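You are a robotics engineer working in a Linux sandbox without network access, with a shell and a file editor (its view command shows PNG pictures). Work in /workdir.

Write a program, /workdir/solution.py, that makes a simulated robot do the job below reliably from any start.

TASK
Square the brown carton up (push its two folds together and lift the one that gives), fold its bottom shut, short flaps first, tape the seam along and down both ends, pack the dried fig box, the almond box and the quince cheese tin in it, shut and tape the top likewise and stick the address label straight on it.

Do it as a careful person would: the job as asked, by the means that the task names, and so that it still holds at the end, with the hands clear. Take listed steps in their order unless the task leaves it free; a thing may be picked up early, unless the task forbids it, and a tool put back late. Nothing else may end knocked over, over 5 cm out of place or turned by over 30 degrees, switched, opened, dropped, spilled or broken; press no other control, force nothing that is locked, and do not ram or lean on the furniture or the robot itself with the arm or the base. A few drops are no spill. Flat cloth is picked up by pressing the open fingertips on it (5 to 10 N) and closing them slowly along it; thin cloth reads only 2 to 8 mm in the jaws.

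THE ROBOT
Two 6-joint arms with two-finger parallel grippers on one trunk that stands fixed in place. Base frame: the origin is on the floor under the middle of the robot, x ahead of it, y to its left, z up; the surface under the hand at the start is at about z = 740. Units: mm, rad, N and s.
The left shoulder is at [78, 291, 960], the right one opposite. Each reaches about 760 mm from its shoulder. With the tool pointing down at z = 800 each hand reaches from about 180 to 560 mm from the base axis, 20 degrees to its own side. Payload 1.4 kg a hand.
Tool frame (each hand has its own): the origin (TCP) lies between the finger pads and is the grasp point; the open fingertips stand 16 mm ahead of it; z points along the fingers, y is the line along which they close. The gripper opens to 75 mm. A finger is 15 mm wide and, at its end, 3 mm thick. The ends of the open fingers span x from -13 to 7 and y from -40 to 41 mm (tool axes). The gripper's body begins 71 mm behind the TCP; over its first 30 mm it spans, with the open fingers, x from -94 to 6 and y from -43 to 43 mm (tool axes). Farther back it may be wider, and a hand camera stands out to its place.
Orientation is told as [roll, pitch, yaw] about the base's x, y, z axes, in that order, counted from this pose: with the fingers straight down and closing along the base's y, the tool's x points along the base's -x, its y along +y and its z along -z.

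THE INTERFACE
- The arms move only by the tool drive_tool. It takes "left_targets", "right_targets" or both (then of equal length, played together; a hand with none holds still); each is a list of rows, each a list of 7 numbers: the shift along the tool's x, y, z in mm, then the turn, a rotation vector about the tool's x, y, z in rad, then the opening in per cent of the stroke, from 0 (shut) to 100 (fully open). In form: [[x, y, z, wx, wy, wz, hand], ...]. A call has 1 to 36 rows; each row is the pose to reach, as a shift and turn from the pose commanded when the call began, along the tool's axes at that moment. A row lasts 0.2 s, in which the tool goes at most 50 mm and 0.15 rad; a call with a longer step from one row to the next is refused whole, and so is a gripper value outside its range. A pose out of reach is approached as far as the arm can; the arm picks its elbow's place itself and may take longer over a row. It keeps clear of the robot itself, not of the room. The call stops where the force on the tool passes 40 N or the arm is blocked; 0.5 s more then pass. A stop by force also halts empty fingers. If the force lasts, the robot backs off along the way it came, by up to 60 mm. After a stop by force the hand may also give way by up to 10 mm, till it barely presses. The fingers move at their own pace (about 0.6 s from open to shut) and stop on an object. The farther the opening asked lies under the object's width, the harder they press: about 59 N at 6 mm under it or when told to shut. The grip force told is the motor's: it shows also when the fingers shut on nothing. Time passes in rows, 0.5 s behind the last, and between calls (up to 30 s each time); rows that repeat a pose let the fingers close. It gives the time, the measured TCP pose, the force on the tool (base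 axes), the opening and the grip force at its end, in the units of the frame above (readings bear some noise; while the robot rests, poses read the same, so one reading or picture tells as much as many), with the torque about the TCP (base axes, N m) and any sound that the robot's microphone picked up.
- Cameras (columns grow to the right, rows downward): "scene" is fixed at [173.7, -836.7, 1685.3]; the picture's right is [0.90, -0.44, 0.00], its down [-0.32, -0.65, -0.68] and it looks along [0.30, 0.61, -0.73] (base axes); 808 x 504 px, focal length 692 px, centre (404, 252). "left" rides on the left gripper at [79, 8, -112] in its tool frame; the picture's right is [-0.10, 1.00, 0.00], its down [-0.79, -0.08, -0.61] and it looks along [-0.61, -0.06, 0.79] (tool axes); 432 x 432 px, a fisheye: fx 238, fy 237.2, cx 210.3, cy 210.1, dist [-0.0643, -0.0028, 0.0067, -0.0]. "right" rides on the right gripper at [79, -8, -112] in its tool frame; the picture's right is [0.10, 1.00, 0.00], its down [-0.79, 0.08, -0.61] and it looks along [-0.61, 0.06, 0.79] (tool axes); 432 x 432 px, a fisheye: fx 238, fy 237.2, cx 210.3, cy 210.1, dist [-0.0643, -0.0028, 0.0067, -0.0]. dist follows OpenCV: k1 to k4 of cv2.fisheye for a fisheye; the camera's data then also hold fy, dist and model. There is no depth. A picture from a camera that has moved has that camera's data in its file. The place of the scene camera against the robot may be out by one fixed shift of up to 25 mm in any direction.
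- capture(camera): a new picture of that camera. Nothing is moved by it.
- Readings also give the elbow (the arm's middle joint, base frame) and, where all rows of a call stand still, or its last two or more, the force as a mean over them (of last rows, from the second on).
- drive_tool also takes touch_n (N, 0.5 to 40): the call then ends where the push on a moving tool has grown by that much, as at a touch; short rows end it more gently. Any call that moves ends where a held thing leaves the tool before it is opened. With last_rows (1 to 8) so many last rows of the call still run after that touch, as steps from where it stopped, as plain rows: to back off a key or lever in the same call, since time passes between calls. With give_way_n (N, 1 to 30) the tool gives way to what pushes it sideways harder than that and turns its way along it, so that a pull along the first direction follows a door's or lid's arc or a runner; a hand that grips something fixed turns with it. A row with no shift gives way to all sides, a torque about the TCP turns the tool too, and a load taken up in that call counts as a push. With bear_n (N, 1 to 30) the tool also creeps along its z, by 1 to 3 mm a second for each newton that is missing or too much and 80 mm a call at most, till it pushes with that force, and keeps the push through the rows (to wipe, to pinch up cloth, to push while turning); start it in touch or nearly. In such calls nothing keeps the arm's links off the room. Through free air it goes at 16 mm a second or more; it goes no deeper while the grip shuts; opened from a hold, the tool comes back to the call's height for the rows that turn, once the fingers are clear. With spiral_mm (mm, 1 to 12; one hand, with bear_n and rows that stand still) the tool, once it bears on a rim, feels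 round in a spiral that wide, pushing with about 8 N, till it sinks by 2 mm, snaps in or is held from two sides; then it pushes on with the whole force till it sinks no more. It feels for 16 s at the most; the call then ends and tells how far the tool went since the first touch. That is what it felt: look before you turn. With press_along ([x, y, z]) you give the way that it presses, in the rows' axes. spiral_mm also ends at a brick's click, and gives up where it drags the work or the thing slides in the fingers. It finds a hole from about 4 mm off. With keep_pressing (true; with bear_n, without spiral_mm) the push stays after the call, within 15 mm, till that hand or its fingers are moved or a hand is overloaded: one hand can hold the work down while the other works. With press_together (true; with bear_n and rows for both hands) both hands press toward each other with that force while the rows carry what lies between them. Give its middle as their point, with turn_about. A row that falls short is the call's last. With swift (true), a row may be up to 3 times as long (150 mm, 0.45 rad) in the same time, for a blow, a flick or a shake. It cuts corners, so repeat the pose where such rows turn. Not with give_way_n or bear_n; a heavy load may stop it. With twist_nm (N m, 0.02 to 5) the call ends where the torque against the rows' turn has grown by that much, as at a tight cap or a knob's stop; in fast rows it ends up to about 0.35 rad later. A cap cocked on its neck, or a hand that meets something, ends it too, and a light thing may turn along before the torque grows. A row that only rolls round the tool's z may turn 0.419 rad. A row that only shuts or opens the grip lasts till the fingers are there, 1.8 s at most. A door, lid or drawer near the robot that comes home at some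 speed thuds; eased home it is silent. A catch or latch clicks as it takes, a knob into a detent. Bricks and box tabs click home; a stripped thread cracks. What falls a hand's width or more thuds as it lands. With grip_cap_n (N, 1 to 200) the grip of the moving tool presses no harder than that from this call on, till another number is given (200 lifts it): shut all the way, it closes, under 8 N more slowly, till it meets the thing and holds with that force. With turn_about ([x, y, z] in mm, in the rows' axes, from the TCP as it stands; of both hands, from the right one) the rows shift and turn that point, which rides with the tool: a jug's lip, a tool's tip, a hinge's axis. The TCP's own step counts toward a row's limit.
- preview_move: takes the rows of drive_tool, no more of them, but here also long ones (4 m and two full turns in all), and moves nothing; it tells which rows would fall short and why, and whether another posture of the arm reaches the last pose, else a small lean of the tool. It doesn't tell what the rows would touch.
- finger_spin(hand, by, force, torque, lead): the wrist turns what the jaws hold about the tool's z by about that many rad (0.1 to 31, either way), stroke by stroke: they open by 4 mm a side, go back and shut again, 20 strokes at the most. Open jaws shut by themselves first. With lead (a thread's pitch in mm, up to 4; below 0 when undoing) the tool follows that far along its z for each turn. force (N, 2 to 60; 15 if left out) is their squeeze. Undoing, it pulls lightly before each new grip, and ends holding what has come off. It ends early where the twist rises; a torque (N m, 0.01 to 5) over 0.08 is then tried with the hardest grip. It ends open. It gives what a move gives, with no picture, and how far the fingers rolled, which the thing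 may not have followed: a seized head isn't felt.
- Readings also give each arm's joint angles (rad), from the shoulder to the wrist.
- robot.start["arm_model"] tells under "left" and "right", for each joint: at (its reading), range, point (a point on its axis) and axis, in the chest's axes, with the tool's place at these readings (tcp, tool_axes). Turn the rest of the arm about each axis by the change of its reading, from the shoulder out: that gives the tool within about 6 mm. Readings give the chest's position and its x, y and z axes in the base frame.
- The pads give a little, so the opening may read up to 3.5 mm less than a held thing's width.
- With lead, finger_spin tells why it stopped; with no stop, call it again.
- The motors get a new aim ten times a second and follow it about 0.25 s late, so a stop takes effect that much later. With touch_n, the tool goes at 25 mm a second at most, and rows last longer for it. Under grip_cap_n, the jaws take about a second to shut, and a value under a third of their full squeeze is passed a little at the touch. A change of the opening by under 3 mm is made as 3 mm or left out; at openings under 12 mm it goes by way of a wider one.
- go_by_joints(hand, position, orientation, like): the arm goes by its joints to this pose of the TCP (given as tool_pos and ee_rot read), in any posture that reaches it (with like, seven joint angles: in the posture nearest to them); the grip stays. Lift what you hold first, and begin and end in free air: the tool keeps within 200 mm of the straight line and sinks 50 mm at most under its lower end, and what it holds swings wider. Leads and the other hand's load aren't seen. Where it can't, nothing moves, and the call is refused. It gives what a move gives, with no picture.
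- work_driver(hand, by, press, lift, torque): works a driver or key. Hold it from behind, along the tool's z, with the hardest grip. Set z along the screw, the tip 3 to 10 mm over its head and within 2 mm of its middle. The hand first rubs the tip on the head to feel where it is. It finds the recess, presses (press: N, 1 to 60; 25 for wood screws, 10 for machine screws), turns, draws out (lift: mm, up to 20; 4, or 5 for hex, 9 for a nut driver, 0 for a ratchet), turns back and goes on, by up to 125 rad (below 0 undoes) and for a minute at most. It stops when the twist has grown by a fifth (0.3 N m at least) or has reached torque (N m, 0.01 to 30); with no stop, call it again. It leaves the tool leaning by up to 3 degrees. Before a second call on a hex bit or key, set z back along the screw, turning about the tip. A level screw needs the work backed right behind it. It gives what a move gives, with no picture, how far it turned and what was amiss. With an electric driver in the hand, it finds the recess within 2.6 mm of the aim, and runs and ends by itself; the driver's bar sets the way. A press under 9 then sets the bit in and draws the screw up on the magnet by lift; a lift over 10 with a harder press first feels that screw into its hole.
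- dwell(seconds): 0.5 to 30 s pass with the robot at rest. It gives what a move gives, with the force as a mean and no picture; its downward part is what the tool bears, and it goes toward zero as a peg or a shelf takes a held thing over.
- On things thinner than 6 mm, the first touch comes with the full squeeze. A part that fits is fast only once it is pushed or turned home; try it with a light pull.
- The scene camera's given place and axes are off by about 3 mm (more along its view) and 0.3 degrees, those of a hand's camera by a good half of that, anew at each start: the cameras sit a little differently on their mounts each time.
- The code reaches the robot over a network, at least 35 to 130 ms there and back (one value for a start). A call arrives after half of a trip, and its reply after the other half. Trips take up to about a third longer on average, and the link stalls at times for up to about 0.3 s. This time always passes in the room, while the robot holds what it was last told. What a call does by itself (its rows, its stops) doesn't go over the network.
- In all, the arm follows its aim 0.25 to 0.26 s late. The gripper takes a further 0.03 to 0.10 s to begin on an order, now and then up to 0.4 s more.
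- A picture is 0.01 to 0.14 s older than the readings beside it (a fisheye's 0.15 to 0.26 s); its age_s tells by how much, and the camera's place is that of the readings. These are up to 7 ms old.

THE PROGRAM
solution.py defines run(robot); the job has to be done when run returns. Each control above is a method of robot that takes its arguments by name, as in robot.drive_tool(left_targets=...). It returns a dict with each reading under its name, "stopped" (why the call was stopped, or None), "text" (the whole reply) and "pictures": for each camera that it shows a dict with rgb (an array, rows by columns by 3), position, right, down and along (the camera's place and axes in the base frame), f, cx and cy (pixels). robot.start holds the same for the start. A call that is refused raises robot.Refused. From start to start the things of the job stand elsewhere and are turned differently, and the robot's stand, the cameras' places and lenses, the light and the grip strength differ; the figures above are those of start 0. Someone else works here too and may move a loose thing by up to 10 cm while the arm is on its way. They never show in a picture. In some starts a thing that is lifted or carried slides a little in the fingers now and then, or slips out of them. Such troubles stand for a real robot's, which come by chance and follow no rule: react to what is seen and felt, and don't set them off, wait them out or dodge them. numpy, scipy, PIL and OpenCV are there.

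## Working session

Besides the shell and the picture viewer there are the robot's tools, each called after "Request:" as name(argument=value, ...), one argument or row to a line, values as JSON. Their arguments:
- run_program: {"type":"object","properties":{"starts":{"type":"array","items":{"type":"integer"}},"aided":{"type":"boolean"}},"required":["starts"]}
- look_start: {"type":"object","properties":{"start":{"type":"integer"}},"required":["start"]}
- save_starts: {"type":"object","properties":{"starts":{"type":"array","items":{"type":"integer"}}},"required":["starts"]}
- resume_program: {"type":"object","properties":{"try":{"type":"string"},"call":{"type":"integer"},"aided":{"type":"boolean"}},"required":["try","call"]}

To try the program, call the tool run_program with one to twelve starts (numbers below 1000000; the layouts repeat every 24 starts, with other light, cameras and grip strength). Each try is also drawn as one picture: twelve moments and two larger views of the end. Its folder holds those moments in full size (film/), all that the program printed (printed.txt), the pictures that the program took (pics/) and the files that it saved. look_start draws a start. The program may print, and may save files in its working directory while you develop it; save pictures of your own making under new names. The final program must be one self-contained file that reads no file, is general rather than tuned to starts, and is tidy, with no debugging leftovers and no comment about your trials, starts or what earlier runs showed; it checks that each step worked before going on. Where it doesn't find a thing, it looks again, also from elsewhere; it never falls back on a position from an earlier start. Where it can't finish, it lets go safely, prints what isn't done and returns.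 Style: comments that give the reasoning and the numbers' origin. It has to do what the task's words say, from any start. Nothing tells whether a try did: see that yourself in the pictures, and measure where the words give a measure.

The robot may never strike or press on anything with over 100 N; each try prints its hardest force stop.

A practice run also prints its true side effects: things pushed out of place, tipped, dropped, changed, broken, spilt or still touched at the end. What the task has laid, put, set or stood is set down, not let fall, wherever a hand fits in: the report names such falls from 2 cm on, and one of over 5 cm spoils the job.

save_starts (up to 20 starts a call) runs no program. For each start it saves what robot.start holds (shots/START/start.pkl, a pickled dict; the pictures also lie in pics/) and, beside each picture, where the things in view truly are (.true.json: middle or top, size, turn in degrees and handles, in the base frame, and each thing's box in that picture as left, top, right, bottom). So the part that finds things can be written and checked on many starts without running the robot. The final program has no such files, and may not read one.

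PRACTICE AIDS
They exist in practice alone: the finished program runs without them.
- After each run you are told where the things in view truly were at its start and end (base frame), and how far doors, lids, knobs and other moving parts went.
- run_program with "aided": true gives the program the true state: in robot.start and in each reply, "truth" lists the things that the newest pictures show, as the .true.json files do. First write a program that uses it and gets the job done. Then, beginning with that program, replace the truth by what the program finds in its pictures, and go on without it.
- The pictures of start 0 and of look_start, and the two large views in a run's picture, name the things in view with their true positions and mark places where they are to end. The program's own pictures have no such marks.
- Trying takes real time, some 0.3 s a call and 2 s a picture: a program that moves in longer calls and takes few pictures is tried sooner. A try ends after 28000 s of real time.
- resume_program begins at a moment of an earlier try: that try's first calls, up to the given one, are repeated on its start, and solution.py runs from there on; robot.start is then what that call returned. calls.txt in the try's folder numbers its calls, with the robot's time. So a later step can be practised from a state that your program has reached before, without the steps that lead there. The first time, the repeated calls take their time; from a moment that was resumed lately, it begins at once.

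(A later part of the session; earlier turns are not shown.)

```bash
cd /workdir && cat src/a_math.py src/b_rig.py
```

```text
import re
from itertools import product

import cv2
import numpy as np
from scipy import ndimage
from scipy.optimize import least_squares
from scipy.spatial.transform import Rotation

# ---------------------------------------------------------------- geometry (mm, rad, N; base frame)

X, Y, Z = np.eye(3)
NOTHING = np.zeros(3)
DEG = np.pi / 180
TABLE = 740.0
DOWN = np.diag([-1.0, 1.0, -1.0])       # tool axes with the fingers straight down
HANDS = ('left', 'right')
SIDE = {'left': 1, 'right': -1}
OTHER = {'left': 'right', 'right': 'left'}


class GiveUp(Exception):
    """A step that cannot be done; the text says which."""


def vec(*a):
    return np.array(a, float)


def norm(v):
    return float(np.linalg.norm(v))


def unit(v):
    return np.asarray(v, float) / np.linalg.norm(v)


def wrap(a, period=2 * np.pi):
    return (a + period / 2) % period - period / 2


def rot(v):
    return cv2.Rodrigues(np.asarray(v, float).reshape(3))[0]


def rotvec(R):
    return Rotation.from_matrix(R).as_rotvec()


def about(axis, angle):
    """Turn about base axis 0, 1 or 2; an array of angles gives an array of matrices."""
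    angle = np.asarray(angle, float)
    R = np.zeros(angle.shape + (3, 3))
    i, j = (axis + 1) % 3, (axis + 2) % 3
    R[..., axis, axis] = 1
    R[..., i, i] = R[..., j, j] = np.cos(angle)
    R[..., j, i] = np.sin(angle)
    R[..., i, j] = -np.sin(angle)
    return R


def Rx(a):
    return about(0, a)


def Ry(a):
    return about(1, a)


def Rz(a):
    return about(2, a)


def heading(v):
    return float(np.arctan2(v[1], v[0]))


def level(a):
    return vec(np.cos(a), np.sin(a), 0)


def axes(z, x):
    """Tool axes with the fingers along z and the camera's side as near to x as can be."""
    z = unit(z)
    x = unit(x - z * np.dot(x, z))
    return np.column_stack([x, np.cross(z, x), z])


# ---------------------------------------------------------------- the arms

# Link lengths and joint ranges, reduced from robot.start["arm_model"]; the right arm mirrors the left.
SHOULDER, UPPER, FORE, FORE_TILT, WRIST = 20.0, 264.0, 252.4, 0.2395, 74.0
WRIST_TO_TCP = vec(44.2, 0, 166)
RANGE = np.array([[-2.583, 3.019], [-1.535, 2.059], [0.035, 3.054], [-1.535, 1.535], [0.035, 3.106], [-2.059, 2.059]])


def mount(hand):
    return vec(60, 300 * SIDE[hand], 960)


def chain(hand, q):
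    """TCP, tool axes, and a point on each joint's axis with that axis. Takes one posture or many."""
    s, q = SIDE[hand], np.moveaxis(np.asarray(q, float), -1, 0)
    A = Rz(-s * q[0])
    B = A @ Ry(q[1] + q[2] + q[3])
    C = B @ Rx(-s * (q[4] - np.pi / 2))
    R = C @ Rz(-s * q[5])
    shoulder = mount(hand) + A[..., 0] * SHOULDER
    elbow = shoulder + (A @ Ry(q[1]))[..., 2] * UPPER
    fore = elbow + (A @ Ry(q[1] + q[2] - FORE_TILT))[..., 2] * FORE
    wrist = fore + B[..., 2] * WRIST
    points = np.stack([0 * wrist + mount(hand), shoulder, elbow, fore, wrist, wrist], -2)
    turns = np.stack([-s * A[..., 2], A[..., 1], A[..., 1], A[..., 1], -s * B[..., 0], -s * C[..., 2]], -2)
    return wrist + R @ WRIST_TO_TCP, R, points, turns


def fk(hand, q):
    return chain(hand, q)[:2]


def ik(hand, p, R):
    """Elbow-up posture for one pose or many, and how far (rad) it keeps from the joints' ends and a straight arm."""
    s = SIDE[hand]
    w = p - R @ WRIST_TO_TCP - mount(hand)
    swing = np.arctan2(w[..., 1], w[..., 0])
    z = np.einsum('...ji,...j->...i', Rz(swing), R[..., 2])
    aside = np.arcsin(np.clip(-z[..., 1], -1, 1))
    pitch = np.arctan2(z[..., 0], z[..., 2])
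    pitch = np.where(pitch < -np.pi / 2, pitch + 2 * np.pi, pitch)
    out = np.hypot(w[..., 0], w[..., 1]) - SHOULDER - WRIST * np.sin(pitch)
    up = w[..., 2] - WRIST * np.cos(pitch)
    far = np.hypot(out, up)
    bend = np.arccos(np.clip((far ** 2 - UPPER ** 2 - FORE ** 2) / (2 * UPPER * FORE), -1, 1))
    q2 = np.arctan2(out, up) - np.arctan2(FORE * np.sin(bend), UPPER + FORE * np.cos(bend))
    q3 = bend + FORE_TILT
    M = np.swapaxes(Rz(swing) @ Ry(pitch) @ Rx(aside), -1, -2) @ R
    q = np.stack([-s * swing, q2, q3, pitch - q2 - q3, np.pi / 2 - s * aside,
                  -s * np.arctan2(M[..., 1, 0], M[..., 0, 0])], -1)
    margin = np.minimum(q - RANGE[:, 0], RANGE[:, 1] - q).min(-1)
    margin = np.minimum(margin, 1.4 - np.abs(aside))        # the wrist is singular at a quarter turn aside
    return q, np.minimum(margin, bend - 0.25 - np.maximum(far - UPPER - FORE, 0) / 100)


def joint_torque(hand, q, force, point):
    """N m at each joint that make the tool push with this force at this point (tool frame)."""
    p, R, points, turns = chain(hand, q)
    return np.einsum('...ij,...j->...i', np.cross(turns, (p + R @ point)[..., None, :] - points), force) / 1000


# ---------------------------------------------------------------- what could collide

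def finger_balls():
    """One finger as balls (x, y from its inner face, z, radius): a fin that widens toward the tool's -x."""
    balls = []
    for z, back, r in ((13.5, -10, 2.2), (8, -15, 2.8), (0, -22, 4), (-10, -31, 5.2), (-21, -43, 6.5),
                       (-33, -62, 8.5), (-44, -85, 9), (-58, -96, 12)):
        count = int(np.clip((6 - back) / (2.4 * r), 2, 4))
        balls += [(x, r, z, r) for x in np.linspace(back + r, 6 - r, count)]
    return np.array(balls)


FINGER = finger_balls()
PALM = np.array([(x, y, -72, 13) for x in (-82, -57, -32, -7) for y in (-30, 0, 30)]      # slide plate
                + [(-44, 0, z, 32) for z in (-105, -130, -160)] + [(-82, 0, -92, 14)]     # motor
                + [(x, 0, -117, 8) for x in (0, 20, 40, 60)] + [(87, 0, -121, 20)])       # camera on its rod


def arm_balls(hand, q, gap, held=None):
    """Centres (..., n, 3) and radii of balls that cover the arm, fingers first; held adds balls in the tool frame."""
    p, R, points, turns = chain(hand, q)
    fingers = FINGER + vec(0, gap / 2, 0, 0)
    tool = np.vstack([fingers, fingers * vec(1, -1, 1, 1), PALM] + ([] if held is None else [held]))
    shoulder, elbow, fore, wrist = (points[..., i, :] for i in range(1, 5))
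    knee = elbow + np.cross((fore - elbow) / FORE, turns[..., 1, :]) * 55      # the forearm is cranked at the elbow
    motor = -SIDE[hand] * turns[..., 4, :]
    links = ([(shoulder + (elbow - shoulder) * t, 45) for t in (0, 0.25, 0.5, 0.75, 1)]
             + [(knee + (fore - knee) * t, 40) for t in (0.1, 0.3, 0.5, 0.7, 0.85, 1)]
             + [((fore + wrist) / 2, 36), (wrist - motor * 55, 38)])
    centres = np.concatenate([p[..., None, :] + np.einsum('...ij,kj->...ki', R, tool[:, :3]),
                              np.stack([c for c, _ in links], -2)], -2)
    return centres, np.r_[tool[:, 3], [r for _, r in links]]


class Box:
    """A block in the room: its middle, its axes as columns, and its full size."""

    def __init__(self, centre, R, size):
        self.centre, self.R, self.half = np.asarray(centre, float), R, np.asarray(size, float) / 2

    def distance(self, points):
        d = np.abs((points - self.centre) @ self.R) - self.half
        return np.linalg.norm(np.maximum(d, 0), axis=-1) + np.minimum(d.max(-1), 0)

    def corners(self):
        signs = np.array([(i, j, k) for i in (-1, 1) for j in (-1, 1) for k in (-1, 1)])
        return self.centre + signs * self.half @ self.R.T


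def clear_of(balls, boxes):
    """Least gap between the balls of an arm (one posture or many) and the boxes."""
    centres, radii = balls
    return min([float((b.distance(centres) - radii).min()) for b in boxes], default=1e3)


def apart(a, b):
    """Least gap between two arms, posture by posture."""
    (ca, ra), (cb, rb) = a, b
    d2 = (ca ** 2).sum(-1)[..., :, None] + (cb ** 2).sum(-1)[..., None, :] - 2 * ca @ np.swapaxes(cb, -1, -2)
    return float((np.sqrt(np.maximum(d2, 0)) - ra[:, None] - rb).min())


# ---------------------------------------------------------------- moving the arms

# Measured by reversing each joint in free air: how far it stays behind its command, and its play behind the reading.
DRAG = vec(0.28, 0.62, 0.52, 0.33, 0.48, 0.40) * DEG
PLAY = vec(0.18, 0.03, 0.03, 0.03, 0.06, 0.09) * DEG
STIFFNESS = vec(80, 80, 80, 10, 10, 10)      # N m/rad, from the give under known loads
TIP = vec(-1, 0, 16)                         # middle of the fingertips, tool frame
OPEN = 75.0
STAND = Box((-85, 0, 595), np.eye(3), (440, 1000, 600))     # the plate that carries the arms


def to(p=None, R=None, gap=None, push=None):
    """A waypoint: TCP, tool axes, opening (mm) and the force to press with; None keeps what was."""
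    return [p, R, gap, push]


def tip_at(point, R, spot=TIP, gap=None, push=None):
    """The waypoint that puts a spot of the tool (or of what it holds) on a point."""
    return to(point - R @ spot, R, gap, push)


def backed(way, by, gap=None):
    """The waypoint this far back along the fingers."""
    return to(way[0] - by * way[1][:, 2], way[1], gap)


class Arm:
    """What is known of one arm. All poses but `sent` are true ones, with the reading errors taken out."""

    def __init__(self, hand):
        self.hand = hand
        self.offset, self.shift, self.eye = np.zeros(6), np.zeros(3), np.zeros(6)     # joints, base, camera mount
        self.sense = np.zeros(6)        # the way each joint last moved, -1 to 1
        self.trim = np.zeros(6)         # what is left of the following error
        self.gap, self.push, self.spot = OPEN, np.zeros(3), TIP
        self.load = None                # weight (N) and its place in the tool frame
        self.held = None                # balls that cover a held thing
        self.width = None               # the opening on a held thing
        self.aim = self.sent = None

    def joints(self, p, R):
        return ik(self.hand, p - self.shift, R)[0]

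    def pose(self, q):
        p, R = fk(self.hand, q)
        return p + self.shift, R

    def reach(self, p, R, push=None):
        """Margin (rad) to the joints' ends. They hold for the command, and so with the lead for a push."""
        q, margin = ik(self.hand, p - self.shift, R)
        if np.min(margin) < -0.1:
            return -1.0
        q = q - self.offset
        if push is not None:
            q = q + joint_torque(self.hand, q, push, self.spot) / STIFFNESS
        return float(np.min(ik(self.hand, *fk(self.hand, q))[1]))

    def balls(self, q, gap=None):
        gap = self.gap if gap is None else gap
        centres, radii = arm_balls(self.hand, q, max(gap, self.width or 0), self.held)
        return centres + self.shift, radii

    def lead(self, q, sense, push):
        """How far the command has to lie beyond a true posture: reading error, friction, load and wanted push."""
        torque = joint_torque(self.hand, q, push, self.spot)
        if self.load is not None:
            torque = torque + joint_torque(self.hand, q, self.load[0] * Z, self.load[1])
        return (DRAG + PLAY) * sense + torque / STIFFNESS + self.trim - self.offset


class Rig:
    """Both arms, driven in true poses, and the things that free moves keep away from."""

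    def __init__(self, robot):
        self.robot, self.reply = robot, robot.start
        self.carton, self.things = None, {}
        self.arm = {h: Arm(h) for h in HANDS}
        self.rng = np.random.default_rng(0)
        for h in HANDS:
            self.arm[h].sent = self.arm[h].aim = self.read(h)

    def read(self, hand):
        roll, pitch, yaw = self.reply[hand + '_ee_rot']
        return vec(*self.reply[hand + '_tool_pos']), Rz(yaw) @ Ry(pitch) @ Rx(roll) @ DOWN

    def posture(self, hand):
        arm = self.arm[hand]
        return ik(hand, *self.read(hand))[0] + arm.offset - PLAY * arm.sense

    def at(self, hand):
        return self.arm[hand].pose(self.posture(hand))

    def point(self, hand, spot=TIP):
        p, R = self.at(hand)
        return p + R @ spot

    def opening(self, hand):
        return self.reply[hand + '_grip_width']

    def wait(self, seconds):
        self.reply = self.robot.dwell(seconds=seconds)

    def grip(self, hand, gap, cap=200):
        self.reply = self.robot.drive_tool(**{hand + '_targets': [[0, 0, 0, 0, 0, 0, gap / OPEN * 100]]},
                                           grip_cap_n=cap)
        self.arm[hand].gap = gap

    def steps(self, ways, speed, turn):
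        """Cuts the waypoints of one or both hands into rows that keep in step."""
        rows = {h: [] for h in ways}
        last = {h: [*self.arm[h].aim, self.arm[h].gap, self.arm[h].push] for h in ways}
        for i in range(max(map(len, ways.values()))):
            goal = {h: [old if new is None else new for new, old in zip(w[min(i, len(w) - 1)], last[h])]
                    for h, w in ways.items()}
            spin = {h: rotvec(last[h][1].T @ goal[h][1]) for h in ways}
            n = max(int(np.ceil(max(norm(goal[h][0] - last[h][0]) / speed, norm(spin[h]) / turn,
                                    norm(goal[h][3] - last[h][3]) / 2, 1) - 1e-6)) for h in ways)
            for h in ways:
                a, b = last[h], goal[h]
                rows[h] += [(a[0] + (b[0] - a[0]) * t, a[1] @ rot(spin[h] * t), b[2], a[3] + (b[3] - a[3]) * t)
                            for t in np.arange(1, n + 1) / n]
            last = goal
        return rows

    def go(self, left=None, right=None, speed=25, turn=0.1, hold=0, **options):
        """Straight moves through the waypoints; speed (mm) and turn (rad) are per row. False if it was stopped."""
        ways = {h: w for h, w in zip(HANDS, (left, right)) if w is not None}
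        rows = self.steps(ways, speed, turn)
        return self.play({h: r + r[-1:] * hold for h, r in rows.items()}, **options)

    def move(self, hand, *ways, **options):
        return self.go(**{hand: list(ways)}, **options)

    def shift(self, hand, by, **options):
        return self.move(hand, to(self.arm[hand].aim[0] + by), **options)

    def commands(self, rows):
        """Each row with the pose to send for it. Where the lead makes a step too long for a row, it is halved."""
        plan = {h: [] for h in rows}
        state = {h: (self.arm[h].joints(*self.arm[h].aim), self.arm[h].sense, ik(h, *self.arm[h].sent)[0])
                 for h in rows}
        for i in range(len(next(iter(rows.values())))):
            new, parts = {}, 1
            for h, (before, sense, sent) in state.items():
                q = self.arm[h].joints(*rows[h][i][:2])
                sense = np.clip(sense + (q - before) / (0.15 * DEG), -1, 1)
                new[h] = q, sense, q + self.arm[h].lead(q, sense, rows[h][i][3])
                (p0, R0), (p1, R1) = fk(h, sent), fk(h, new[h][2])
                parts = max(parts, int(np.ceil(max(norm(p1 - p0) / 47, norm(rotvec(R0.T @ R1)) / 0.125))))
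            for h in rows:
                plan[h] += [(*fk(h, q), new[h][1], rows[h][i]) for q in np.linspace(state[h][2], new[h][2], parts + 1)[1:]]
            state = new
        return plan

    def play(self, rows, **options):
        plan = self.commands(rows)
        while all(plan.values()):
            targets = {}
            for h in plan:
                p0, R0 = self.arm[h].sent
                targets[h] = np.array([[*R0.T @ (p - p0), *rotvec(R0.T @ R), row[2] / OPEN * 100]
                                       for p, R, _, row in plan[h][:36]])
            # A call ends before it has turned by 1.9 rad, where rotation vectors stop adding up well.
            turned = np.max([np.linalg.norm(t[:, 3:6], axis=1) for t in targets.values()], 0)
            count = int(np.argmax(np.r_[turned, 9] > 1.9))
            self.reply = self.robot.drive_tool(**{h + '_targets': t[:count].tolist() for h, t in targets.items()},
                                               **options)
            stopped = self.reply['stopped']
            row = re.search(r'row (\d+)', stopped or '')
            last = (min(int(row.group(1)), count) if row else count) - 1
            for h in plan:
                arm = self.arm[h]
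                start = plan[h][last - 1][0] if last else arm.sent[0]
                p, R, arm.sense, row = plan[h][last]
                arm.sent, arm.aim, (arm.gap, arm.push) = (p, R), row[:2], row[2:]
                if stopped:
                    self.after_stop(h, start, 'measured one' in stopped)
                plan[h] = plan[h][count:]
            if stopped:
                return False
        return True

    def after_stop(self, hand, start, reset):
        """A stop leaves the command on the row's line as far as the tool got, or puts it on the measured pose."""
        arm = self.arm[hand]
        if reset:
            arm.sent, arm.push = self.read(hand), np.zeros(3)
        else:
            line = arm.sent[0] - start
            arm.sent = start + line * ((self.read(hand)[0] - start) @ line) / max(line @ line, 1e-9), arm.sent[1]
        q = ik(hand, *arm.sent)[0]
        arm.aim = arm.pose(q - arm.lead(q + arm.offset, arm.sense, arm.push))

    def feel(self, hand):
        """The force with which the hand's spot presses, from how far the soft joints stay behind their aim."""
        arm, q = self.arm[hand], self.posture(hand)
        levers = np.array([joint_torque(hand, q, axis, arm.spot) for axis in (X, Y, Z)]).T / STIFFNESS[:, None]
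        return arm.push + np.linalg.lstsq(levers, arm.joints(*arm.aim) - q, rcond=None)[0]

    def settle(self, hand):
        """In free air: takes out what is left of the following error."""
        arm = self.arm[hand]
        arm.trim = np.clip(arm.trim + arm.joints(*arm.aim) - self.posture(hand), -0.1, 0.1)
        self.move(hand, to(), hold=1)

    # -- free moves

    def room(self, without=()):
        """The boxes of all things and of the carton's boards, but for the named ones."""
        boxes = [box for name, box in self.things.items() if name not in without]
        return boxes + (self.carton.boxes(without) if self.carton else [])

    def clearance(self, hand, q, boxes, gap=None, other=True):
        """For each posture, the least gap to the table, the stand, the boxes and the other arm."""
        centres, radii = self.arm[hand].balls(q, gap)
        gaps = [centres[..., 2] - radii - TABLE] + [b.distance(centres) - radii for b in boxes]
        least = np.minimum(np.min(gaps, 0).min(-1), (STAND.distance(centres) - radii)[..., :-13].min(-1))
        if other:
            mate = self.arm[OTHER[hand]]
            c, r = mate.balls(mate.joints(*mate.aim))
            d2 = (centres ** 2).sum(-1)[..., None] + (c ** 2).sum(-1) - 2 * centres @ c.T
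            least = np.minimum(least, (np.sqrt(np.maximum(d2, 0)) - r - radii[:, None]).min((-1, -2)))
        return least

    def judge(self, hand, ways, boxes, gap=None, other=True):
        """Least joint margin (rad) and least gap (mm) over a list of waypoints."""
        p, R = np.array([w[0] for w in ways]), np.array([w[1] for w in ways])
        arm = self.arm[hand]
        reach = arm.reach(p, R, np.array([NOTHING if w[3] is None else w[3] for w in ways]))
        if reach < 0:
            return reach, -1e3
        return reach, float(self.clearance(hand, arm.joints(p, R), boxes, gap, other).min())

    def choose(self, hand, options, plan, boxes, gap=None, room=8, other=True):
        """The option whose waypoints leave 0.15 rad at the joints and `room` mm around the arm, or come nearest.

        Each option begins with its cost, in shares of these margins; `plan` makes the waypoints of the rest.
        Returns the share that is reached, and the option.
        """
        best = -np.inf, -np.inf, None
        for cost, *option in sorted(options, key=lambda o: o[0]):
            if 1 - cost <= best[0]:
                break
            reach, clear = self.judge(hand, plan(*option), boxes, gap, other)
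            share = min(reach / 0.15, clear / room, 1)
            if share - cost > best[0]:
                best = share - cost, share, option
        return best[1:]

    def route(self, hand, goal, gap):
        """A path in joint space that keeps 20 mm off everything, or less close to its two ends."""
        arm, boxes = self.arm[hand], self.room()
        start = arm.joints(*arm.aim)
        ends = [(q, float(self.clearance(hand, q, boxes, gap))) for q in (start, goal)]
        reach = min(0.03, arm.reach(*arm.aim) - 1e-3, arm.reach(*arm.pose(goal)) - 1e-3)

        def free(a, b):
            q = np.linspace(a, b, int(np.abs(b - a).max() / 0.03) + 2)
            need = np.min([np.full(len(q), 20.0)] + [c - 1 + 15 * np.abs(q - e).max(1) for e, c in ends], 0)
            p, R = arm.pose(q)
            return (np.abs(arm.joints(p, R) - q).max() < 1e-3 and arm.reach(p, R) >= reach
                    and bool((self.clearance(hand, q, boxes, gap) >= need).all()))

        if free(start, goal):
            return [start, goal]
        # Two trees grow toward each other (RRT-connect); the path is then cut short.
        trees = [[(start, None)], [(goal, None)]]
        low, high = np.minimum(start, goal) - 0.7, np.maximum(start, goal) + 0.7
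        for attempt in range(2500):
            mine, theirs = trees[attempt % 2], trees[1 - attempt % 2]
            wish = self.rng.uniform(np.maximum(low, RANGE[:, 0]), np.minimum(high, RANGE[:, 1]))
            near = min(mine, key=lambda node: norm(node[0] - wish))
            new = near[0] + (wish - near[0]) * min(1, self.rng.uniform(0.08, 0.6) / norm(wish - near[0]))
            if not free(near[0], new):
                continue
            mine.append((new, near))
            meet = min(theirs, key=lambda node: norm(node[0] - new))
            if free(new, meet[0]):
                break
        else:
            raise GiveUp(f'the {hand} arm finds no free way')
        halves = []
        for node in ((mine[-1], meet) if attempt % 2 == 0 else (meet, mine[-1])):
            halves.append([])
            while node:
                halves[-1].append(node[0])
                node = node[1]
        path = halves[0][::-1] + halves[1]
        for _ in range(40):
            i, j = sorted(self.rng.integers(0, len(path) - 1, 2))
            a, b = (path[k] + (path[k + 1] - path[k]) * self.rng.random() for k in (i, j))
            if i < j and free(a, b):
                path = path[:i + 1] + [a, b] + path[j + 1:]
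        return path

    def travel(self, hand, way, pace=1.0):
        """Takes one hand to a waypoint through free air."""
        arm = self.arm[hand]
        gap = arm.gap if way[2] is None else way[2]
        if arm.reach(way[0], way[1]) < 0.02:
            raise GiveUp(f'the {hand} arm cannot reach {np.round(way[0])}')
        path = self.route(hand, arm.joints(way[0], way[1]), max(gap, arm.gap))
        fine = np.vstack([np.linspace(a, b, 40) for a, b in zip(path, path[1:])])
        p, R = arm.pose(fine)
        turn = np.linalg.norm(Rotation.from_matrix(np.swapaxes(R[:-1], 1, 2) @ R[1:]).as_rotvec(), axis=1)
        # Rows of 36 mm or 0.11 rad leave room for the lead under the call's limits; the ends are eased.
        cost = np.r_[0, np.cumsum(np.maximum(np.linalg.norm(np.diff(p, axis=0), axis=1) / 36, turn / 0.11))] / pace
        share = np.r_[0.5, np.ones(max(int(np.ceil(cost[-1] - 1.1)), 0)), 0.6]
        marks = np.cumsum(share) / share.sum() * cost[-1]
        p, R = arm.pose(np.column_stack([np.interp(marks, cost, column) for column in fine.T]))
        if not self.play({hand: [(a, b, gap, np.zeros(3)) for a, b in zip(p, R)]}):
            raise Stopped(f"the {hand} arm was stopped on its way: {self.reply['stopped']}")


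class Stopped(GiveUp):
    """A free move that ended early, as when a held thing slips out."""
```

```bash
cd /workdir && cat src/c_model.py src/h_flaps.py dev/dev.py dev/y1.py dev/B dev/L dev/env.py dev/sheet.py dev/fake.py dev/dry.py
```

```text
# ---------------------------------------------------------------- the carton

# Measured in the pictures: length and width, the board, the flaps, and their creases' heights from the middle.
LONG, SHORT, BOARD, FLAP = 210.0, 150.0, 3.6, 75.0
CREASE = {'near': 55.5, 'left': 52.0, 'far': 55.5, 'right': 52.0}
WALLS = tuple(CREASE)
UP, LOW = 1, -1               # the two ends
SQUARE, FLAT = np.pi / 2, 2 * DEG
LID = 55.5 + BOARD / 2        # from the middle to the outside of the shut long flaps
RIM = 55.5 + FLAP             # from the middle to the edge of the open long flaps


class Carton:
    """Twelve boards. Its axes are the base's when it stands with its long side to the robot; p is its middle.

    skew is the angle at which the far wall has risen over the near one; flaps count inward from open.
    """

    def __init__(self, p, R, skew=SQUARE, flaps=None):
        self.p, self.R, self.skew = np.array(p, float), R, skew
        self.flaps = dict(flaps or {(e, w): 0.0 for e in (UP, LOW) for w in WALLS})

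    def but(self, **change):
        return Carton(**{**self.__dict__, **change})

    def moved(self, xy, yaw):
        """The same carton, standing elsewhere."""
        return self.but(p=vec(*xy, self.p[2]), R=Rz(yaw))

    @property
    def yaw(self):
        return heading(self.R[:, 1]) - np.pi / 2

    def place(self, x, y, z):
        return self.p + self.R @ vec(x, y, z)

    def wall(self, name):
        """Middle, direction along it (leftward or away), outward normal and length of a wall."""
        rise = vec(np.sin(self.skew), -np.cos(self.skew), 0)
        sign = 1 if name in ('far', 'left') else -1
        if name in ('near', 'far'):
            middle, along, out, length = rise * SHORT / 2, Y, X, LONG
        else:
            middle, along, out, length = Y * LONG / 2, rise, np.cross(Z, rise), SHORT
        return self.p + self.R @ (middle + out * BOARD / 2) * sign, self.R @ along, self.R @ out * sign, length

    def on_flap(self, name, angle, radius, lift=0.0, end=UP):
        """A point at this radius from the crease, `lift` off the flap's outer face, with the flap at this angle."""
        middle, _, out, _ = self.wall(name)
        up, c, s = self.R[:, 2] * end, np.cos(angle), np.sin(angle)
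        return middle + up * CREASE[name] + (up * c - out * s) * radius + (out * c + up * s) * (lift + BOARD / 2)

    def panels(self):
        """The boards as boxes: first axis away from the carton's middle, second along the wall."""
        boxes = {}
        for name in WALLS:
            middle, along, out, length = self.wall(name)
            boxes[name] = Box(middle, np.column_stack([self.R[:, 2], along, out]), (2 * CREASE[name], length, BOARD))
            for end in (UP, LOW):
                up, c, s = self.R[:, 2] * end, np.cos(self.flaps[end, name]), np.sin(self.flaps[end, name])
                R = np.column_stack([up * c - out * s, along, out * c + up * s])
                boxes[end, name] = Box(middle + up * CREASE[name] + R[:, 0] * FLAP / 2, R, (FLAP, length - 6, BOARD))
        return boxes

    def boxes(self, without=()):
        return [box for name, box in self.panels().items() if name not in without]

    def bent(self, name, angle):
        return self.but(flaps={**self.flaps, (UP, name): angle})


def standing(xy, yaw, shut_below):
    """A square carton with its upper end open, on its shut bottom or on the edges of its open flaps."""
    flaps = {(e, w): SQUARE * (e == LOW and shut_below) for e in (UP, LOW) for w in WALLS}
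    return Carton(vec(*xy, TABLE + (LID if shut_below else RIM)), Rz(yaw), SQUARE, flaps)


# ---------------------------------------------------------------- folding the flaps

TIP_END = vec(-2, 0, 16)      # middle of the shut fingertips' end face


def spring_back(angle):
    """Where a flap comes to rest after it was bent this far (measured from 50 to 155 degrees)."""
    return max(0.62 * (angle - 10 * DEG), 0)


def flap_hold(c, wall, side, angle=0.0, lean=52 * DEG):
    """A grip on an open flap, 20 mm deep, from a hand that leans along it: upright, it would be out of reach."""
    _, along, out, _ = c.wall(wall)
    edge = c.R[:, 2] * np.cos(angle) - out * np.sin(angle)
    return to(c.on_flap(wall, angle, 55, -BOARD / 2) + along * side * 40,
              axes(-edge * np.cos(lean) - along * side * np.sin(lean), along * side))


def shift_open(rig, xy, yaw):
    """Moves the standing carton by one of its open long flaps."""
    def ways(wall, side):
        c = rig.carton
        return [flap_hold(c.moved(c.p[:2] + (xy - c.p[:2]) * t, c.yaw + wrap(yaw - c.yaw) * t), wall, side)
                for t in np.linspace(0, 1, 5)]

    plan = lambda *o: [backed(ways(*o)[0], 65), *ways(*o), backed(ways(*o)[-1], 65)]
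    plans = [(*rig.choose(h, [(0, w, SIDE[h]) for w in ('far', 'near')], plan, list(rig.things.values()), other=False), h)
             for h in HANDS]
    print('shift', plans)
    share, how, hand = max(plans, key=lambda plan: plan[0])
    rig.arm[hand].spot = NOTHING
    rig.travel(hand, backed(ways(*how)[0], 65, 45))
    look(rig, hand, 'flap')
    rig.move(hand, ways(*how)[0], speed=10)
    rig.move(hand, to(gap=0), hold=4)
    rig.move(hand, *[to(p + 5 * Z, R) for p, R, *_ in ways(*how)], ways(*how)[-1], speed=12, turn=0.08, hold=1)
    rig.carton = rig.carton.moved(xy, yaw)
    leave_flap(rig, hand)
    return look(rig, hand, 'shifted')


def leave_flap(rig, hand):
    rig.move(hand, to(gap=40), hold=2)
    rig.move(hand, backed(rig.arm[hand].aim, 65), speed=14)
    rig.arm[hand].spot = TIP


def crease(rig, hand, wall, last):
    """Folds a flap inward with the fingertips on its edge.

    A push on its face would slide the empty carton away. Pressing down on the edge folds it with a force that the
    table takes, and adds the friction for the 1.2 N inward that get it started.
    """
    long = wall in ('near', 'far')

    def way(angle, lean, pitch, camera, off, lift=0.0, down=0.0, inward=0.0, gap=None):
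        _, along, out, _ = rig.carton.wall(wall)
        lean = min(lean + angle / 5, max(lean, 20 * DEG))
        R = rot(out * pitch) @ axes(-Z * np.cos(lean) - out * np.sin(lean), camera * out)
        return tip_at(rig.carton.on_flap(wall, angle, FLAP) + along * off + lift * Z, R, TIP_END, gap,
                      -down * Z - inward * out)

    # The tips' end face holds best on the edge when the hand leans outward a little.
    first = rig.carton.flaps[UP, wall]
    options = [(abs(lean - 14) / 120 + abs(pitch) / 150 + abs(off) / 1500, lean * DEG, pitch * DEG, camera, off)
               for lean, pitch, camera, off in product(range(-26, 27, 5), range(-24, 25, 6), (1, -1),
                                                       (0, -35, 35, -70, 70) if long else (0, -25, 25))]
    # Forces measured on a long flap; a short one is 0.7 times as stiff.
    down = lambda a: (1.0 if long else 0.8) * np.interp(a / DEG, [0, 35, 60, 90], [9, 9, 7.5, 4.5])
    inward = lambda a: np.interp(a / DEG, [0, 15, 60, 90], [0, 1.2, 0.5, 0])
    plan = lambda *o: [way(first, *o, lift=12)] + [way(a, *o, down=down(a)) for a in np.linspace(first, last, 4)]
    giving = [(UP, w) for w in WALLS if w == wall or rig.carton.flaps[UP, w] > 30 * DEG]
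    share, how = rig.choose(hand, options, plan, rig.room(giving), 0)
    print('crease', wall, hand, round(share, 2), np.round(vec(*how[:2]) / DEG), how[2:])
    rig.arm[hand].spot = TIP_END
    rig.travel(hand, way(first, *how, lift=12, gap=0))
    rig.settle(hand)
    first = look(rig, hand, 'edge').flaps[UP, wall]
    rig.move(hand, way(first, *how, lift=1), speed=5, hold=1)
    arc = np.linspace(first, last, int((last - first) / (7 * DEG)) + 2)
    rig.move(hand, *[way(a, *how, down=down(a), inward=inward(a)) for a in arc], speed=6, hold=1)
    show(rig, hand, 'creased'); peek(rig, 'scene', 'creased')
    rest = spring_back(last)
    rig.move(hand, way(last - 10 * DEG, *how, down=2), way((last + rest) / 2, *how, lift=3), way(rest, *how, lift=8),
             way(rest, *how, lift=25), speed=10)
    rig.carton = rig.carton.bent(wall, rest)
    return look(rig, hand, 'free')


def overbend(rig, hand, wall):
    """Bends a creased short flap on to 153 degrees, so that it comes to rest level and the long ones pass over it.

    One finger pushes it down while the other stands outside the wall; shutting them then leaves the carton in place.
    """
    def way(height, gap, lean, off, down=0.0):
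        c = rig.carton
        middle, along, out, _ = c.wall(wall)
        R = axes(-Z * np.cos(lean) + along * np.sin(lean), -along)
        outside = BOARD / 2 + np.interp(gap, [20, 58], [0, 6])
        return tip_at(middle + Z * (CREASE[wall] + height) + along * off + out * (outside - gap / 2), R, TIP, gap,
                      -down * Z)

    options = [(abs(lean - 4) / 100, lean * DEG, off) for lean, off in product(range(0, 21, 4), range(-40, -9, 5))]
    plan = lambda *o: [way(60, 58, *o), way(-33, 58, *o)]
    share, how = rig.choose(hand, options, plan, rig.room([(UP, wall), wall]), 58, room=10)
    print('overbend', wall, hand, round(share, 2), how)
    rig.arm[hand].spot = TIP
    rig.travel(hand, way(62, 58, *how))
    rig.settle(hand)
    look(rig, hand, 'over')
    rig.move(hand, way(45, 58, *how), way(25, 58, *how, 4), way(0, 58, *how, 4.5), way(-33, 58, *how, 3), speed=7, hold=1)
    show(rig, hand, 'down'); peek(rig, hand, 'down')
    rig.move(hand, *[way(-33, gap, *how, 2.5) for gap in (50, 42, 34, 27, 20)], hold=3, grip_cap_n=20)
    show(rig, hand, 'squeezed'); peek(rig, hand, 'squeezed')
    rig.move(hand, way(-30, 32, *how, 2), way(-20, 40, *how, 1), way(20, 40, *how), speed=10, grip_cap_n=200)
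    rig.carton = rig.carton.bent(wall, SQUARE)
    return look(rig, hand, 'free')


def seam(c):
    """Middle of the lid, and as rows the directions along the seam (leftward), across it (to the robot), and up."""
    along = level(c.yaw + np.pi / 2)
    return c.p + Z * LID, np.array([along, np.cross(Z, along), Z])


def hold_shut(rig):
    """The open left hand comes down on both long flaps and stays, leaning away from where the tape begins."""
    spot = vec(6, 0, 16)

    def way(height, lean, gap=None, down=0.0):
        middle, (along, _, _) = seam(rig.carton)
        return tip_at(middle + along * 35 + Z * height, axes(-Z * np.cos(lean) - along * np.sin(lean), along), spot, gap,
                      -down * Z)

    lean = 33 * DEG
    rig.arm['left'].spot = spot
    rig.travel('left', way(68, lean, 60))
    rig.settle('left')
    look(rig, 'left', 'straddle')
    rig.move('left', way(40, lean), speed=8)
    rig.move('left', way(28, lean, down=6), way(18, lean, down=11), way(8, lean, 40, 13), way(0, lean, down=14),
             speed=4, hold=2)
    show(rig, 'left', 'straddle')
    rig.carton = rig.carton.bent('near', SQUARE).bent('far', SQUARE)
    return look(rig, 'left', 'shut')


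# ================= dev only
import pickle, contextlib, time as _time
CAL6={'left': {'off': [0.003, 0.01336, -0.00106, 0.05125, 0.0129, -0.01617], 'base': [13.87, 1.57, 0.2], 'eye': [-0.78425, 0.1867, -1.87198, -0.00441, -0.00619, 0.00025]}, 'right': {'off': [0.01306, 0.00241, -0.00057, -0.0752, 0.02708, 0.02859], 'base': [-16.36, -1.68, 5.19], 'eye': [-0.72112, 0.49226, 0.93442, -0.00329, -0.0062, 0.00042]}}
KNOWN={'arm_model','stopped','text','time','chest position','chest axes','pictures','truth','taken','stops so far'}
LOG=dict(log=[],pics=[],marks=[])
def things(t):
    if isinstance(t,dict): t=t.get('things',t)
    return {x['name']:x for x in t or []}
OCREASE={'front':55.5,'back':55.5,'left':52.,'right':52.}; OWALLS=('front','left','back','right'); END={'bottom':-1,'top':1}
class OldCarton:
    """Frame: x from the bottom to the top, y along the front wall toward the left wall, z from front to back.

    The origin is where the middle will be once it is square, fixed to the front wall.
    """

    def __init__(self, p, R, skew=np.pi / 2, flaps=None):
        self.p, self.R, self.skew = p, R, skew
        self.flaps = dict(flaps or {(e, w): 0.0 for e in END for w in OWALLS})

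    def copy(self, **change):
        twin = OldCarton(self.p, self.R, self.skew, self.flaps)
        twin.__dict__.update(change)
        return twin

    def place(self, x, y, z):
        return self.p + self.R @ vec(x, y, z)

    def wall(self, name):
        """Middle, direction along it, outward normal and length of a wall, in the base frame."""
        rise = vec(0, -np.cos(self.skew), np.sin(self.skew))
        a, b = vec(0, LONG / 2, -SHORT / 2), vec(0, -LONG / 2, -SHORT / 2)
        start, end = {'front': (b, a), 'left': (a, a + rise * SHORT), 'back': (a + rise * SHORT, b + rise * SHORT),
                      'right': (b + rise * SHORT, b)}[name]
        along = unit(end - start)
        out = np.cross(along, X)
        return self.p + self.R @ ((start + end + out * BOARD) / 2), self.R @ along, self.R @ out, norm(end - start)

    def hinge(self, end, name):
        """Middle of a flap's crease, the flap's direction when open, and the wall's outward normal."""
        middle, _, out, _ = self.wall(name)
        up = self.R[:, 0] * END[end]
        return middle + up * OCREASE[name], up, out

    def on_flap(self, end, name, angle, radius, lift=0.0):
        """A point at this radius from the crease, `lift` off the flap's outer face, with the flap at this angle."""
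        crease, up, out = self.hinge(end, name)
        c, s = np.cos(angle), np.sin(angle)
        return crease + (up * c - out * s) * radius + (out * c + up * s) * (lift + BOARD / 2)

    def panels(self):
        """The twelve boards as boxes: first axis away from the carton's middle, second along the wall."""
        boxes = {}
        for name in OWALLS:
            middle, along, out, length = self.wall(name)
            boxes[name] = Box(middle, np.column_stack([self.R[:, 0], along, out]), (2 * OCREASE[name], length, BOARD))
            for end in END:
                crease, up, _ = self.hinge(end, name)
                c, s = np.cos(self.flaps[end, name]), np.sin(self.flaps[end, name])
                R = np.column_stack([up * c - out * s, along, out * c + up * s])
                boxes[end, name] = Box(crease + R[:, 0] * FLAP / 2, R, (FLAP, length - 6, BOARD))
        return boxes

    def boxes(self):
        return list(self.panels().values())

def old_carton(T):
    c=OldCarton(np.zeros(3),np.eye(3)); c.known=set()
    for w in ('right','left','back'):
        t=T.get(f'brown carton {w} wall')
        if t: c.skew=(180-t['now'] if w=='back' else t['now'])*DEG
    A=[];B=[]
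    for e in END:
        for w in OWALLS:
            t=T.get(f'brown carton {w} {e} flap')
            if t:
                c.known.add((e,w)); c.flaps[e,w]=t['now']*DEG; A+=[c.hinge(e,w)[0],c.panels()[e,w].centre]; B+=[t['pivot'],t['centre']]
    for w in OWALLS[1:]:
        t=T.get(f'brown carton {w} wall')
        if t: A.append(c.wall(w)[0]); B.append(t['centre'])
    if len(A)<4: return None
    A=np.array(A);B=np.array(B,float); r,_=Rotation.align_vectors(B-B.mean(0),A-A.mean(0)); c.R=r.as_matrix(); c.p=B.mean(0)-c.R@A.mean(0)
    return c
def true_carton(T,like=None):
    "new-frame carton; labelled as near to `like` as can be"
    o=old_carton(T or {})
    if o is None: return None
    L=like.R if like else (np.eye(3) if abs(o.R[2,0])>.7 else Ry(-np.pi/2))
    Rs=[np.column_stack([np.cross(o.R[:,1]*sy,o.R[:,0]*sz),o.R[:,1]*sy,o.R[:,0]*sz]) for sy in(1,-1) for sz in(1,-1)]
    R=max(Rs,key=lambda R:np.trace(L.T@R)); f,b=o.wall('front')[0],o.wall('back')[0]; d=R.T@(b-f); d*=np.sign(d[0])
    c=Carton((f+b)/2,R,np.arctan2(d[0]-BOARD,-d[1]),like.flaps if like else None); c.known=set()
    for w in WALLS:
        ow=min(OWALLS,key=lambda k:norm(o.wall(k)[0]-c.wall(w)[0]))
        for e in (UP,LOW):
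            oe='top' if (o.R[:,0]@R[:,2])*e>0 else 'bottom'
            if (oe,ow) in o.known: c.flaps[e,w]=o.flaps[oe,ow]; c.known.add((e,w))
    known=c.known; del c.known; true_carton.known=known
    return c
def tell(c,known=None):
    if c is None: return '-'
    f=lambda e:' '.join(f"{w[0]}{c.flaps[e,w]/DEG:.0f}" if known is None or (e,w) in known else w[0]+'?' for w in WALLS)
    tilt=np.arccos(np.clip(c.R[2,2],-1,1))/DEG
    return f"c={np.round(c.p).astype(int)} yaw {c.yaw/DEG:.1f} skew {c.skew/DEG:.0f}"+(f" tilt {tilt:.0f} z{np.round(c.R[:,2],2)}" if tilt>1.5 else '')+f" UP {f(UP)} LOW {f(LOW)}"
def brief(t,like=None):
    c=true_carton(things(t),like); return tell(c,true_carton.known if c else None)
class Spy:
    """wraps the robot: logs every call"""
    def __init__(s,robot): s.robot=robot; s.start=robot.start; s.Refused=robot.Refused; s.n=0; s.truth=robot.start.get('truth')
    def __getattr__(s,name):
        def call(**kw):
            r=getattr(s.robot,name)(**kw); s.n+=1
            LOG['log'].append(dict(name=name,n=s.n,r={k:v for k,v in r.items() if k not in('pictures','truth')},kw={k:v for k,v in kw.items() if 'targets' not in k}))
            for k in r:
                if (k not in KNOWN and not k.startswith(('left','right','stopped'))) or 'short' in k: print(f'   >> #{s.n} t={r.get("time",0):.0f}',k,':',str(r[k])[:200])
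            if r.get('stopped'): print(f'   STOP #{s.n}',r['stopped'][:70 if 'as was asked' in r['stopped'] else 260])
            if name=='capture': s.truth=r.get('truth')
            return r
        return call
def show(g,h,tag=''):
    p,R=g.at(h); a=g.arm[h]; c,Q=a.aim; s=a.spot
    print(f"{tag:8s} t={g.reply['time']:.0f} {h[0]} spot {np.round(p+R@s)} err {np.round(p+R@s-c-Q@s,1)} {np.round(rotvec(R@Q.T)/DEG,1)} F {np.round(g.reply.get(h+'_mean force',g.reply[h+'_wrist_force']),1)} w {g.opening(h)}")
def peek(g,cam,tag='',quiet=False):
    r=g.robot.capture(camera=cam); p=dict(r['pictures'][cam],cam=cam,tag=tag,truth=r.get('truth'),at={h:g.at(h) for h in HANDS},q={h:g.posture(h) for h in HANDS},n=g.robot.n,prior=g.carton and dict(g.carton.__dict__),gap={h:g.opening(h) for h in HANDS})
    if cam!='scene':
        p0,Q0=g.read(cam); q,R=g.at(cam); e=g.arm[cam].eye; q=q+R@e[:3]; Q=R@rot(e[3:])@Q0.T
        p.update(position=Q@(p['position']-p0)+q,right=Q@p['right'],down=Q@p['down'],along=Q@p['along'])
    LOG['pics'].append(p)
    if not quiet: print(f"   [{len(LOG['pics'])-1} {tag}]",brief(p['truth'],g.carton))
    return things(p['truth'])
def mark(g,name,extra=None):
    st=pickle.dumps(dict(arm={h:g.arm[h].__dict__ for h in HANDS},extra=extra)); LOG['marks'].append((name,g.robot.n,st)); print(f'== mark {name} call {g.robot.n} t={g.reply["time"]:.0f}')
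def run(robot):
    np.set_printoptions(suppress=True,precision=2,linewidth=200)
    spy=Spy(robot); spy.n=N0
    with open('log.txt','w') as f, contextlib.redirect_stdout(f):
        try: exp(spy,pickle.loads(ST) if ST else None)
        except Exception:
            import traceback; traceback.print_exc(file=f)
        finally: pickle.dump(LOG,open('log.pkl','wb'))
def keep(g,name,more=None): mark(g,name,dict(c=g.carton.__dict__,things={k:b.__dict__ for k,b in g.things.items()},more=more))
def restore(robot,st):
    g=Rig(robot); g.things={'fig':Box((418,396,758),Rz(10*DEG),(100,52,36)),'almond':Box((417,288,757),Rz(-80*DEG),(85,50,34)),'tin':Box((385,-385,762),np.eye(3),(52,52,44)),'feeder':Box((610,200,779),np.eye(3),(145,120,78)),'gun':Box((514,-466,769),Rz(10*DEG),(310,130,58)),'leaflet':Box((950,-50,870),np.eye(3),(260,440,265))}
    if st:
        for h in HANDS: g.arm[h].__dict__.update(st['arm'][h])
        e=st['extra']; g.more=e.get('more')
        if 'things' in e:
            g.carton=Carton(**e['c'])
            for k,v in e['things'].items(): g.things[k]=Box(v['centre'],v['R'],v['half']*2)
            for k in set(g.things)-set(e['things']): del g.things[k]
    else:
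        for h in HANDS:
            a=g.arm[h]; a.offset,a.shift,a.eye=(np.array(CAL6[h][k]) for k in('off','base','eye')); a.aim=g.at(h)
    return g
DRY=False
def look(g,cam='scene',tag=''):
    T=peek(g,cam,tag); c=true_carton(T,g.carton) if T else None
    g.carton=c or g.carton; return g.carton
HOME={'left':to(vec(300,300,1000),DOWN),'right':to(vec(300,-330,1000),DOWN)}
def exp(robot,st):
    g=restore(robot,st); g.carton=standing((430,0),-8*DEG,False)
    leave_flap(g,'right'); look(g,'right','left it')
    for h,w in (('right','right'),('left','left')):
        crease(g,h,w,85*DEG); overbend(g,h,w); g.travel(h,HOME[h])
    keep(g,'shorts')
    shift_open(g,vec(425,-50),10*DEG)
    g.travel('left',HOME['left'])
    crease(g,'right','far',91*DEG); crease(g,'right','near',91*DEG); g.travel('right',HOME['right']); keep(g,'longs')
    hold_shut(g); keep(g,'shut')
#!/bin/bash
cd /workdir; dev/b.sh $1 $2 $3 && python3 dev/fake.py 2>&1 | cut -c1-200 | tail -${4:-40}
#!/bin/bash
cat $(ls -d /workdir/runs/* | tail -1)/log.txt | cut -c1-${1:-220}
import glob
for f in sorted(glob.glob('/workdir/src/[a-w]*.py'))+['/workdir/dev/dev.py']: exec(open(f).read())
np.set_printoptions(suppress=True,precision=2,linewidth=200)
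import sys,pickle,glob,numpy as np,cv2
from PIL import Image
# usage: sheet.py [run|last] cols scale idx[:x0,y0,x1,y1]...
run=sys.argv[1]
run=sorted(glob.glob('/workdir/runs/*'))[-1] if run=='last' else glob.glob(f'/workdir/runs/{run}*')[0]
d=pickle.load(open(run+'/log.pkl','rb')); cols=int(sys.argv[2]); H=int(sys.argv[3])
sel=sys.argv[4:] or [str(i) for i in range(len(d['pics']))]
ims=[]
for a in sel:
    i,*c=a.split(':'); p=d['pics'][int(i)]; im=p['rgb']
    if c: x0,y0,x1,y1=map(int,c[0].split(',')); im=im[y0:y1,x0:x1]
    im=cv2.resize(im,(int(im.shape[1]*H/im.shape[0]),H),interpolation=cv2.INTER_CUBIC if H>im.shape[0] else cv2.INTER_AREA)
    cv2.putText(im,f"{i} {p['tag']}",(4,16),0,.55,(255,255,0),2); ims.append(im)
rows=[np.hstack(ims[i:i+cols]) for i in range(0,len(ims),cols)]
W=max(r.shape[1] for r in rows)
Image.fromarray(np.vstack([np.pad(r,((0,0),(0,W-r.shape[1]),(0,0))) for r in rows])).save('/workdir/v/s.png')
print(run,len(d['pics']),W,H*len(rows))
# offline stand-in for the robot: follows commands exactly; reports arm-arm and reach problems
import sys,pickle,numpy as np
src=open('/workdir/solution.py').read(); ns={}; exec(src,ns); globals().update(ns)
class Fake:
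    Refused=RuntimeError
    def __init__(s):
        s.start=pickle.load(open('/workdir/shots/6/start.pkl','rb')); s.r={k:v for k,v in s.start.items()}
        if ns['ST']:
            st=pickle.loads(ns['ST'])
            for h in HANDS: s.put(h,*st['arm'][h]['sent'])
            s.start=dict(s.r)
    def put(s,h,p,R): s.r[h+'_tool_pos']=list(p); s.r[h+'_ee_rot']=list(Rotation.from_matrix(R@DOWN).as_euler('xyz'))
    def drive_tool(s,**kw):
        for h in HANDS:
            t=kw.get(h+'_targets')
            if t is None: continue
            t=np.array(t); d=np.diff(np.vstack([np.zeros(7),t]),axis=0)
            if np.linalg.norm(d[:,:3],axis=1).max()>50 or np.linalg.norm(d[:,3:6],axis=1).max()>.15: print('TOO LONG ROW',h,np.linalg.norm(d[:,:3],axis=1).max(),np.linalg.norm(d[:,3:6],axis=1).max())
            e=s.r[h+'_ee_rot']; R=Rz(e[2])@Ry(e[1])@Rx(e[0])@DOWN; s.put(h,s.r[h+'_tool_pos']+R@t[-1,:3],R@rot(t[-1,3:6])); n=len(t); s.r[h+'_grip_width']=t[-1,6]*.75
        s.r['time']+=n*.2+.6; s.r['stopped']=None; return dict(s.r)
    def dwell(s,seconds): s.r['time']+=seconds; return dict(s.r)
    def capture(s,camera): return dict(s.r,truth=None)
play=ns['Rig'].play
def checked(g,rows,**kw):
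    q={h:g.arm[h].joints(np.array([r[0] for r in rows[h]]),np.array([r[1] for r in rows[h]])) if h in rows else g.arm[h].joints(*g.arm[h].aim) for h in HANDS}
    b={h:g.arm[h].balls(q[h],rows[h][-1][2] if h in rows else None) for h in HANDS}; ap=apart(b['left'],b['right'])
    m={h[0]:round(g.arm[h].reach(np.array([r[0] for r in rows[h]]),np.array([r[1] for r in rows[h]])),2) for h in rows}
    ob={h[0]:round(clear_of(b[h],list(g.things.values()))) for h in rows}
    if ap<15 or min(m.values())<.12 or min(ob.values())<10: print(f'   !! t={g.reply["time"]:.0f} apart {ap:.0f} reach {m} obst {ob}',file=sys.stdout)
    return play(g,rows,**kw)
ns['Rig'].play=checked; ns['DRY']=True
np.set_printoptions(suppress=True,precision=2,linewidth=200)
ns['peek']=lambda *a,**k:{}; ns['show']=lambda *a,**k:None
spy=ns['Spy'](Fake()); ns['exp'](spy,pickle.loads(ns['ST']) if ns['ST'] else None)
# dry run: prints IK margins only
import sys,re
src=open('/workdir/solution.py').read(); exec(src[:src.index('def run(robot)')])
```

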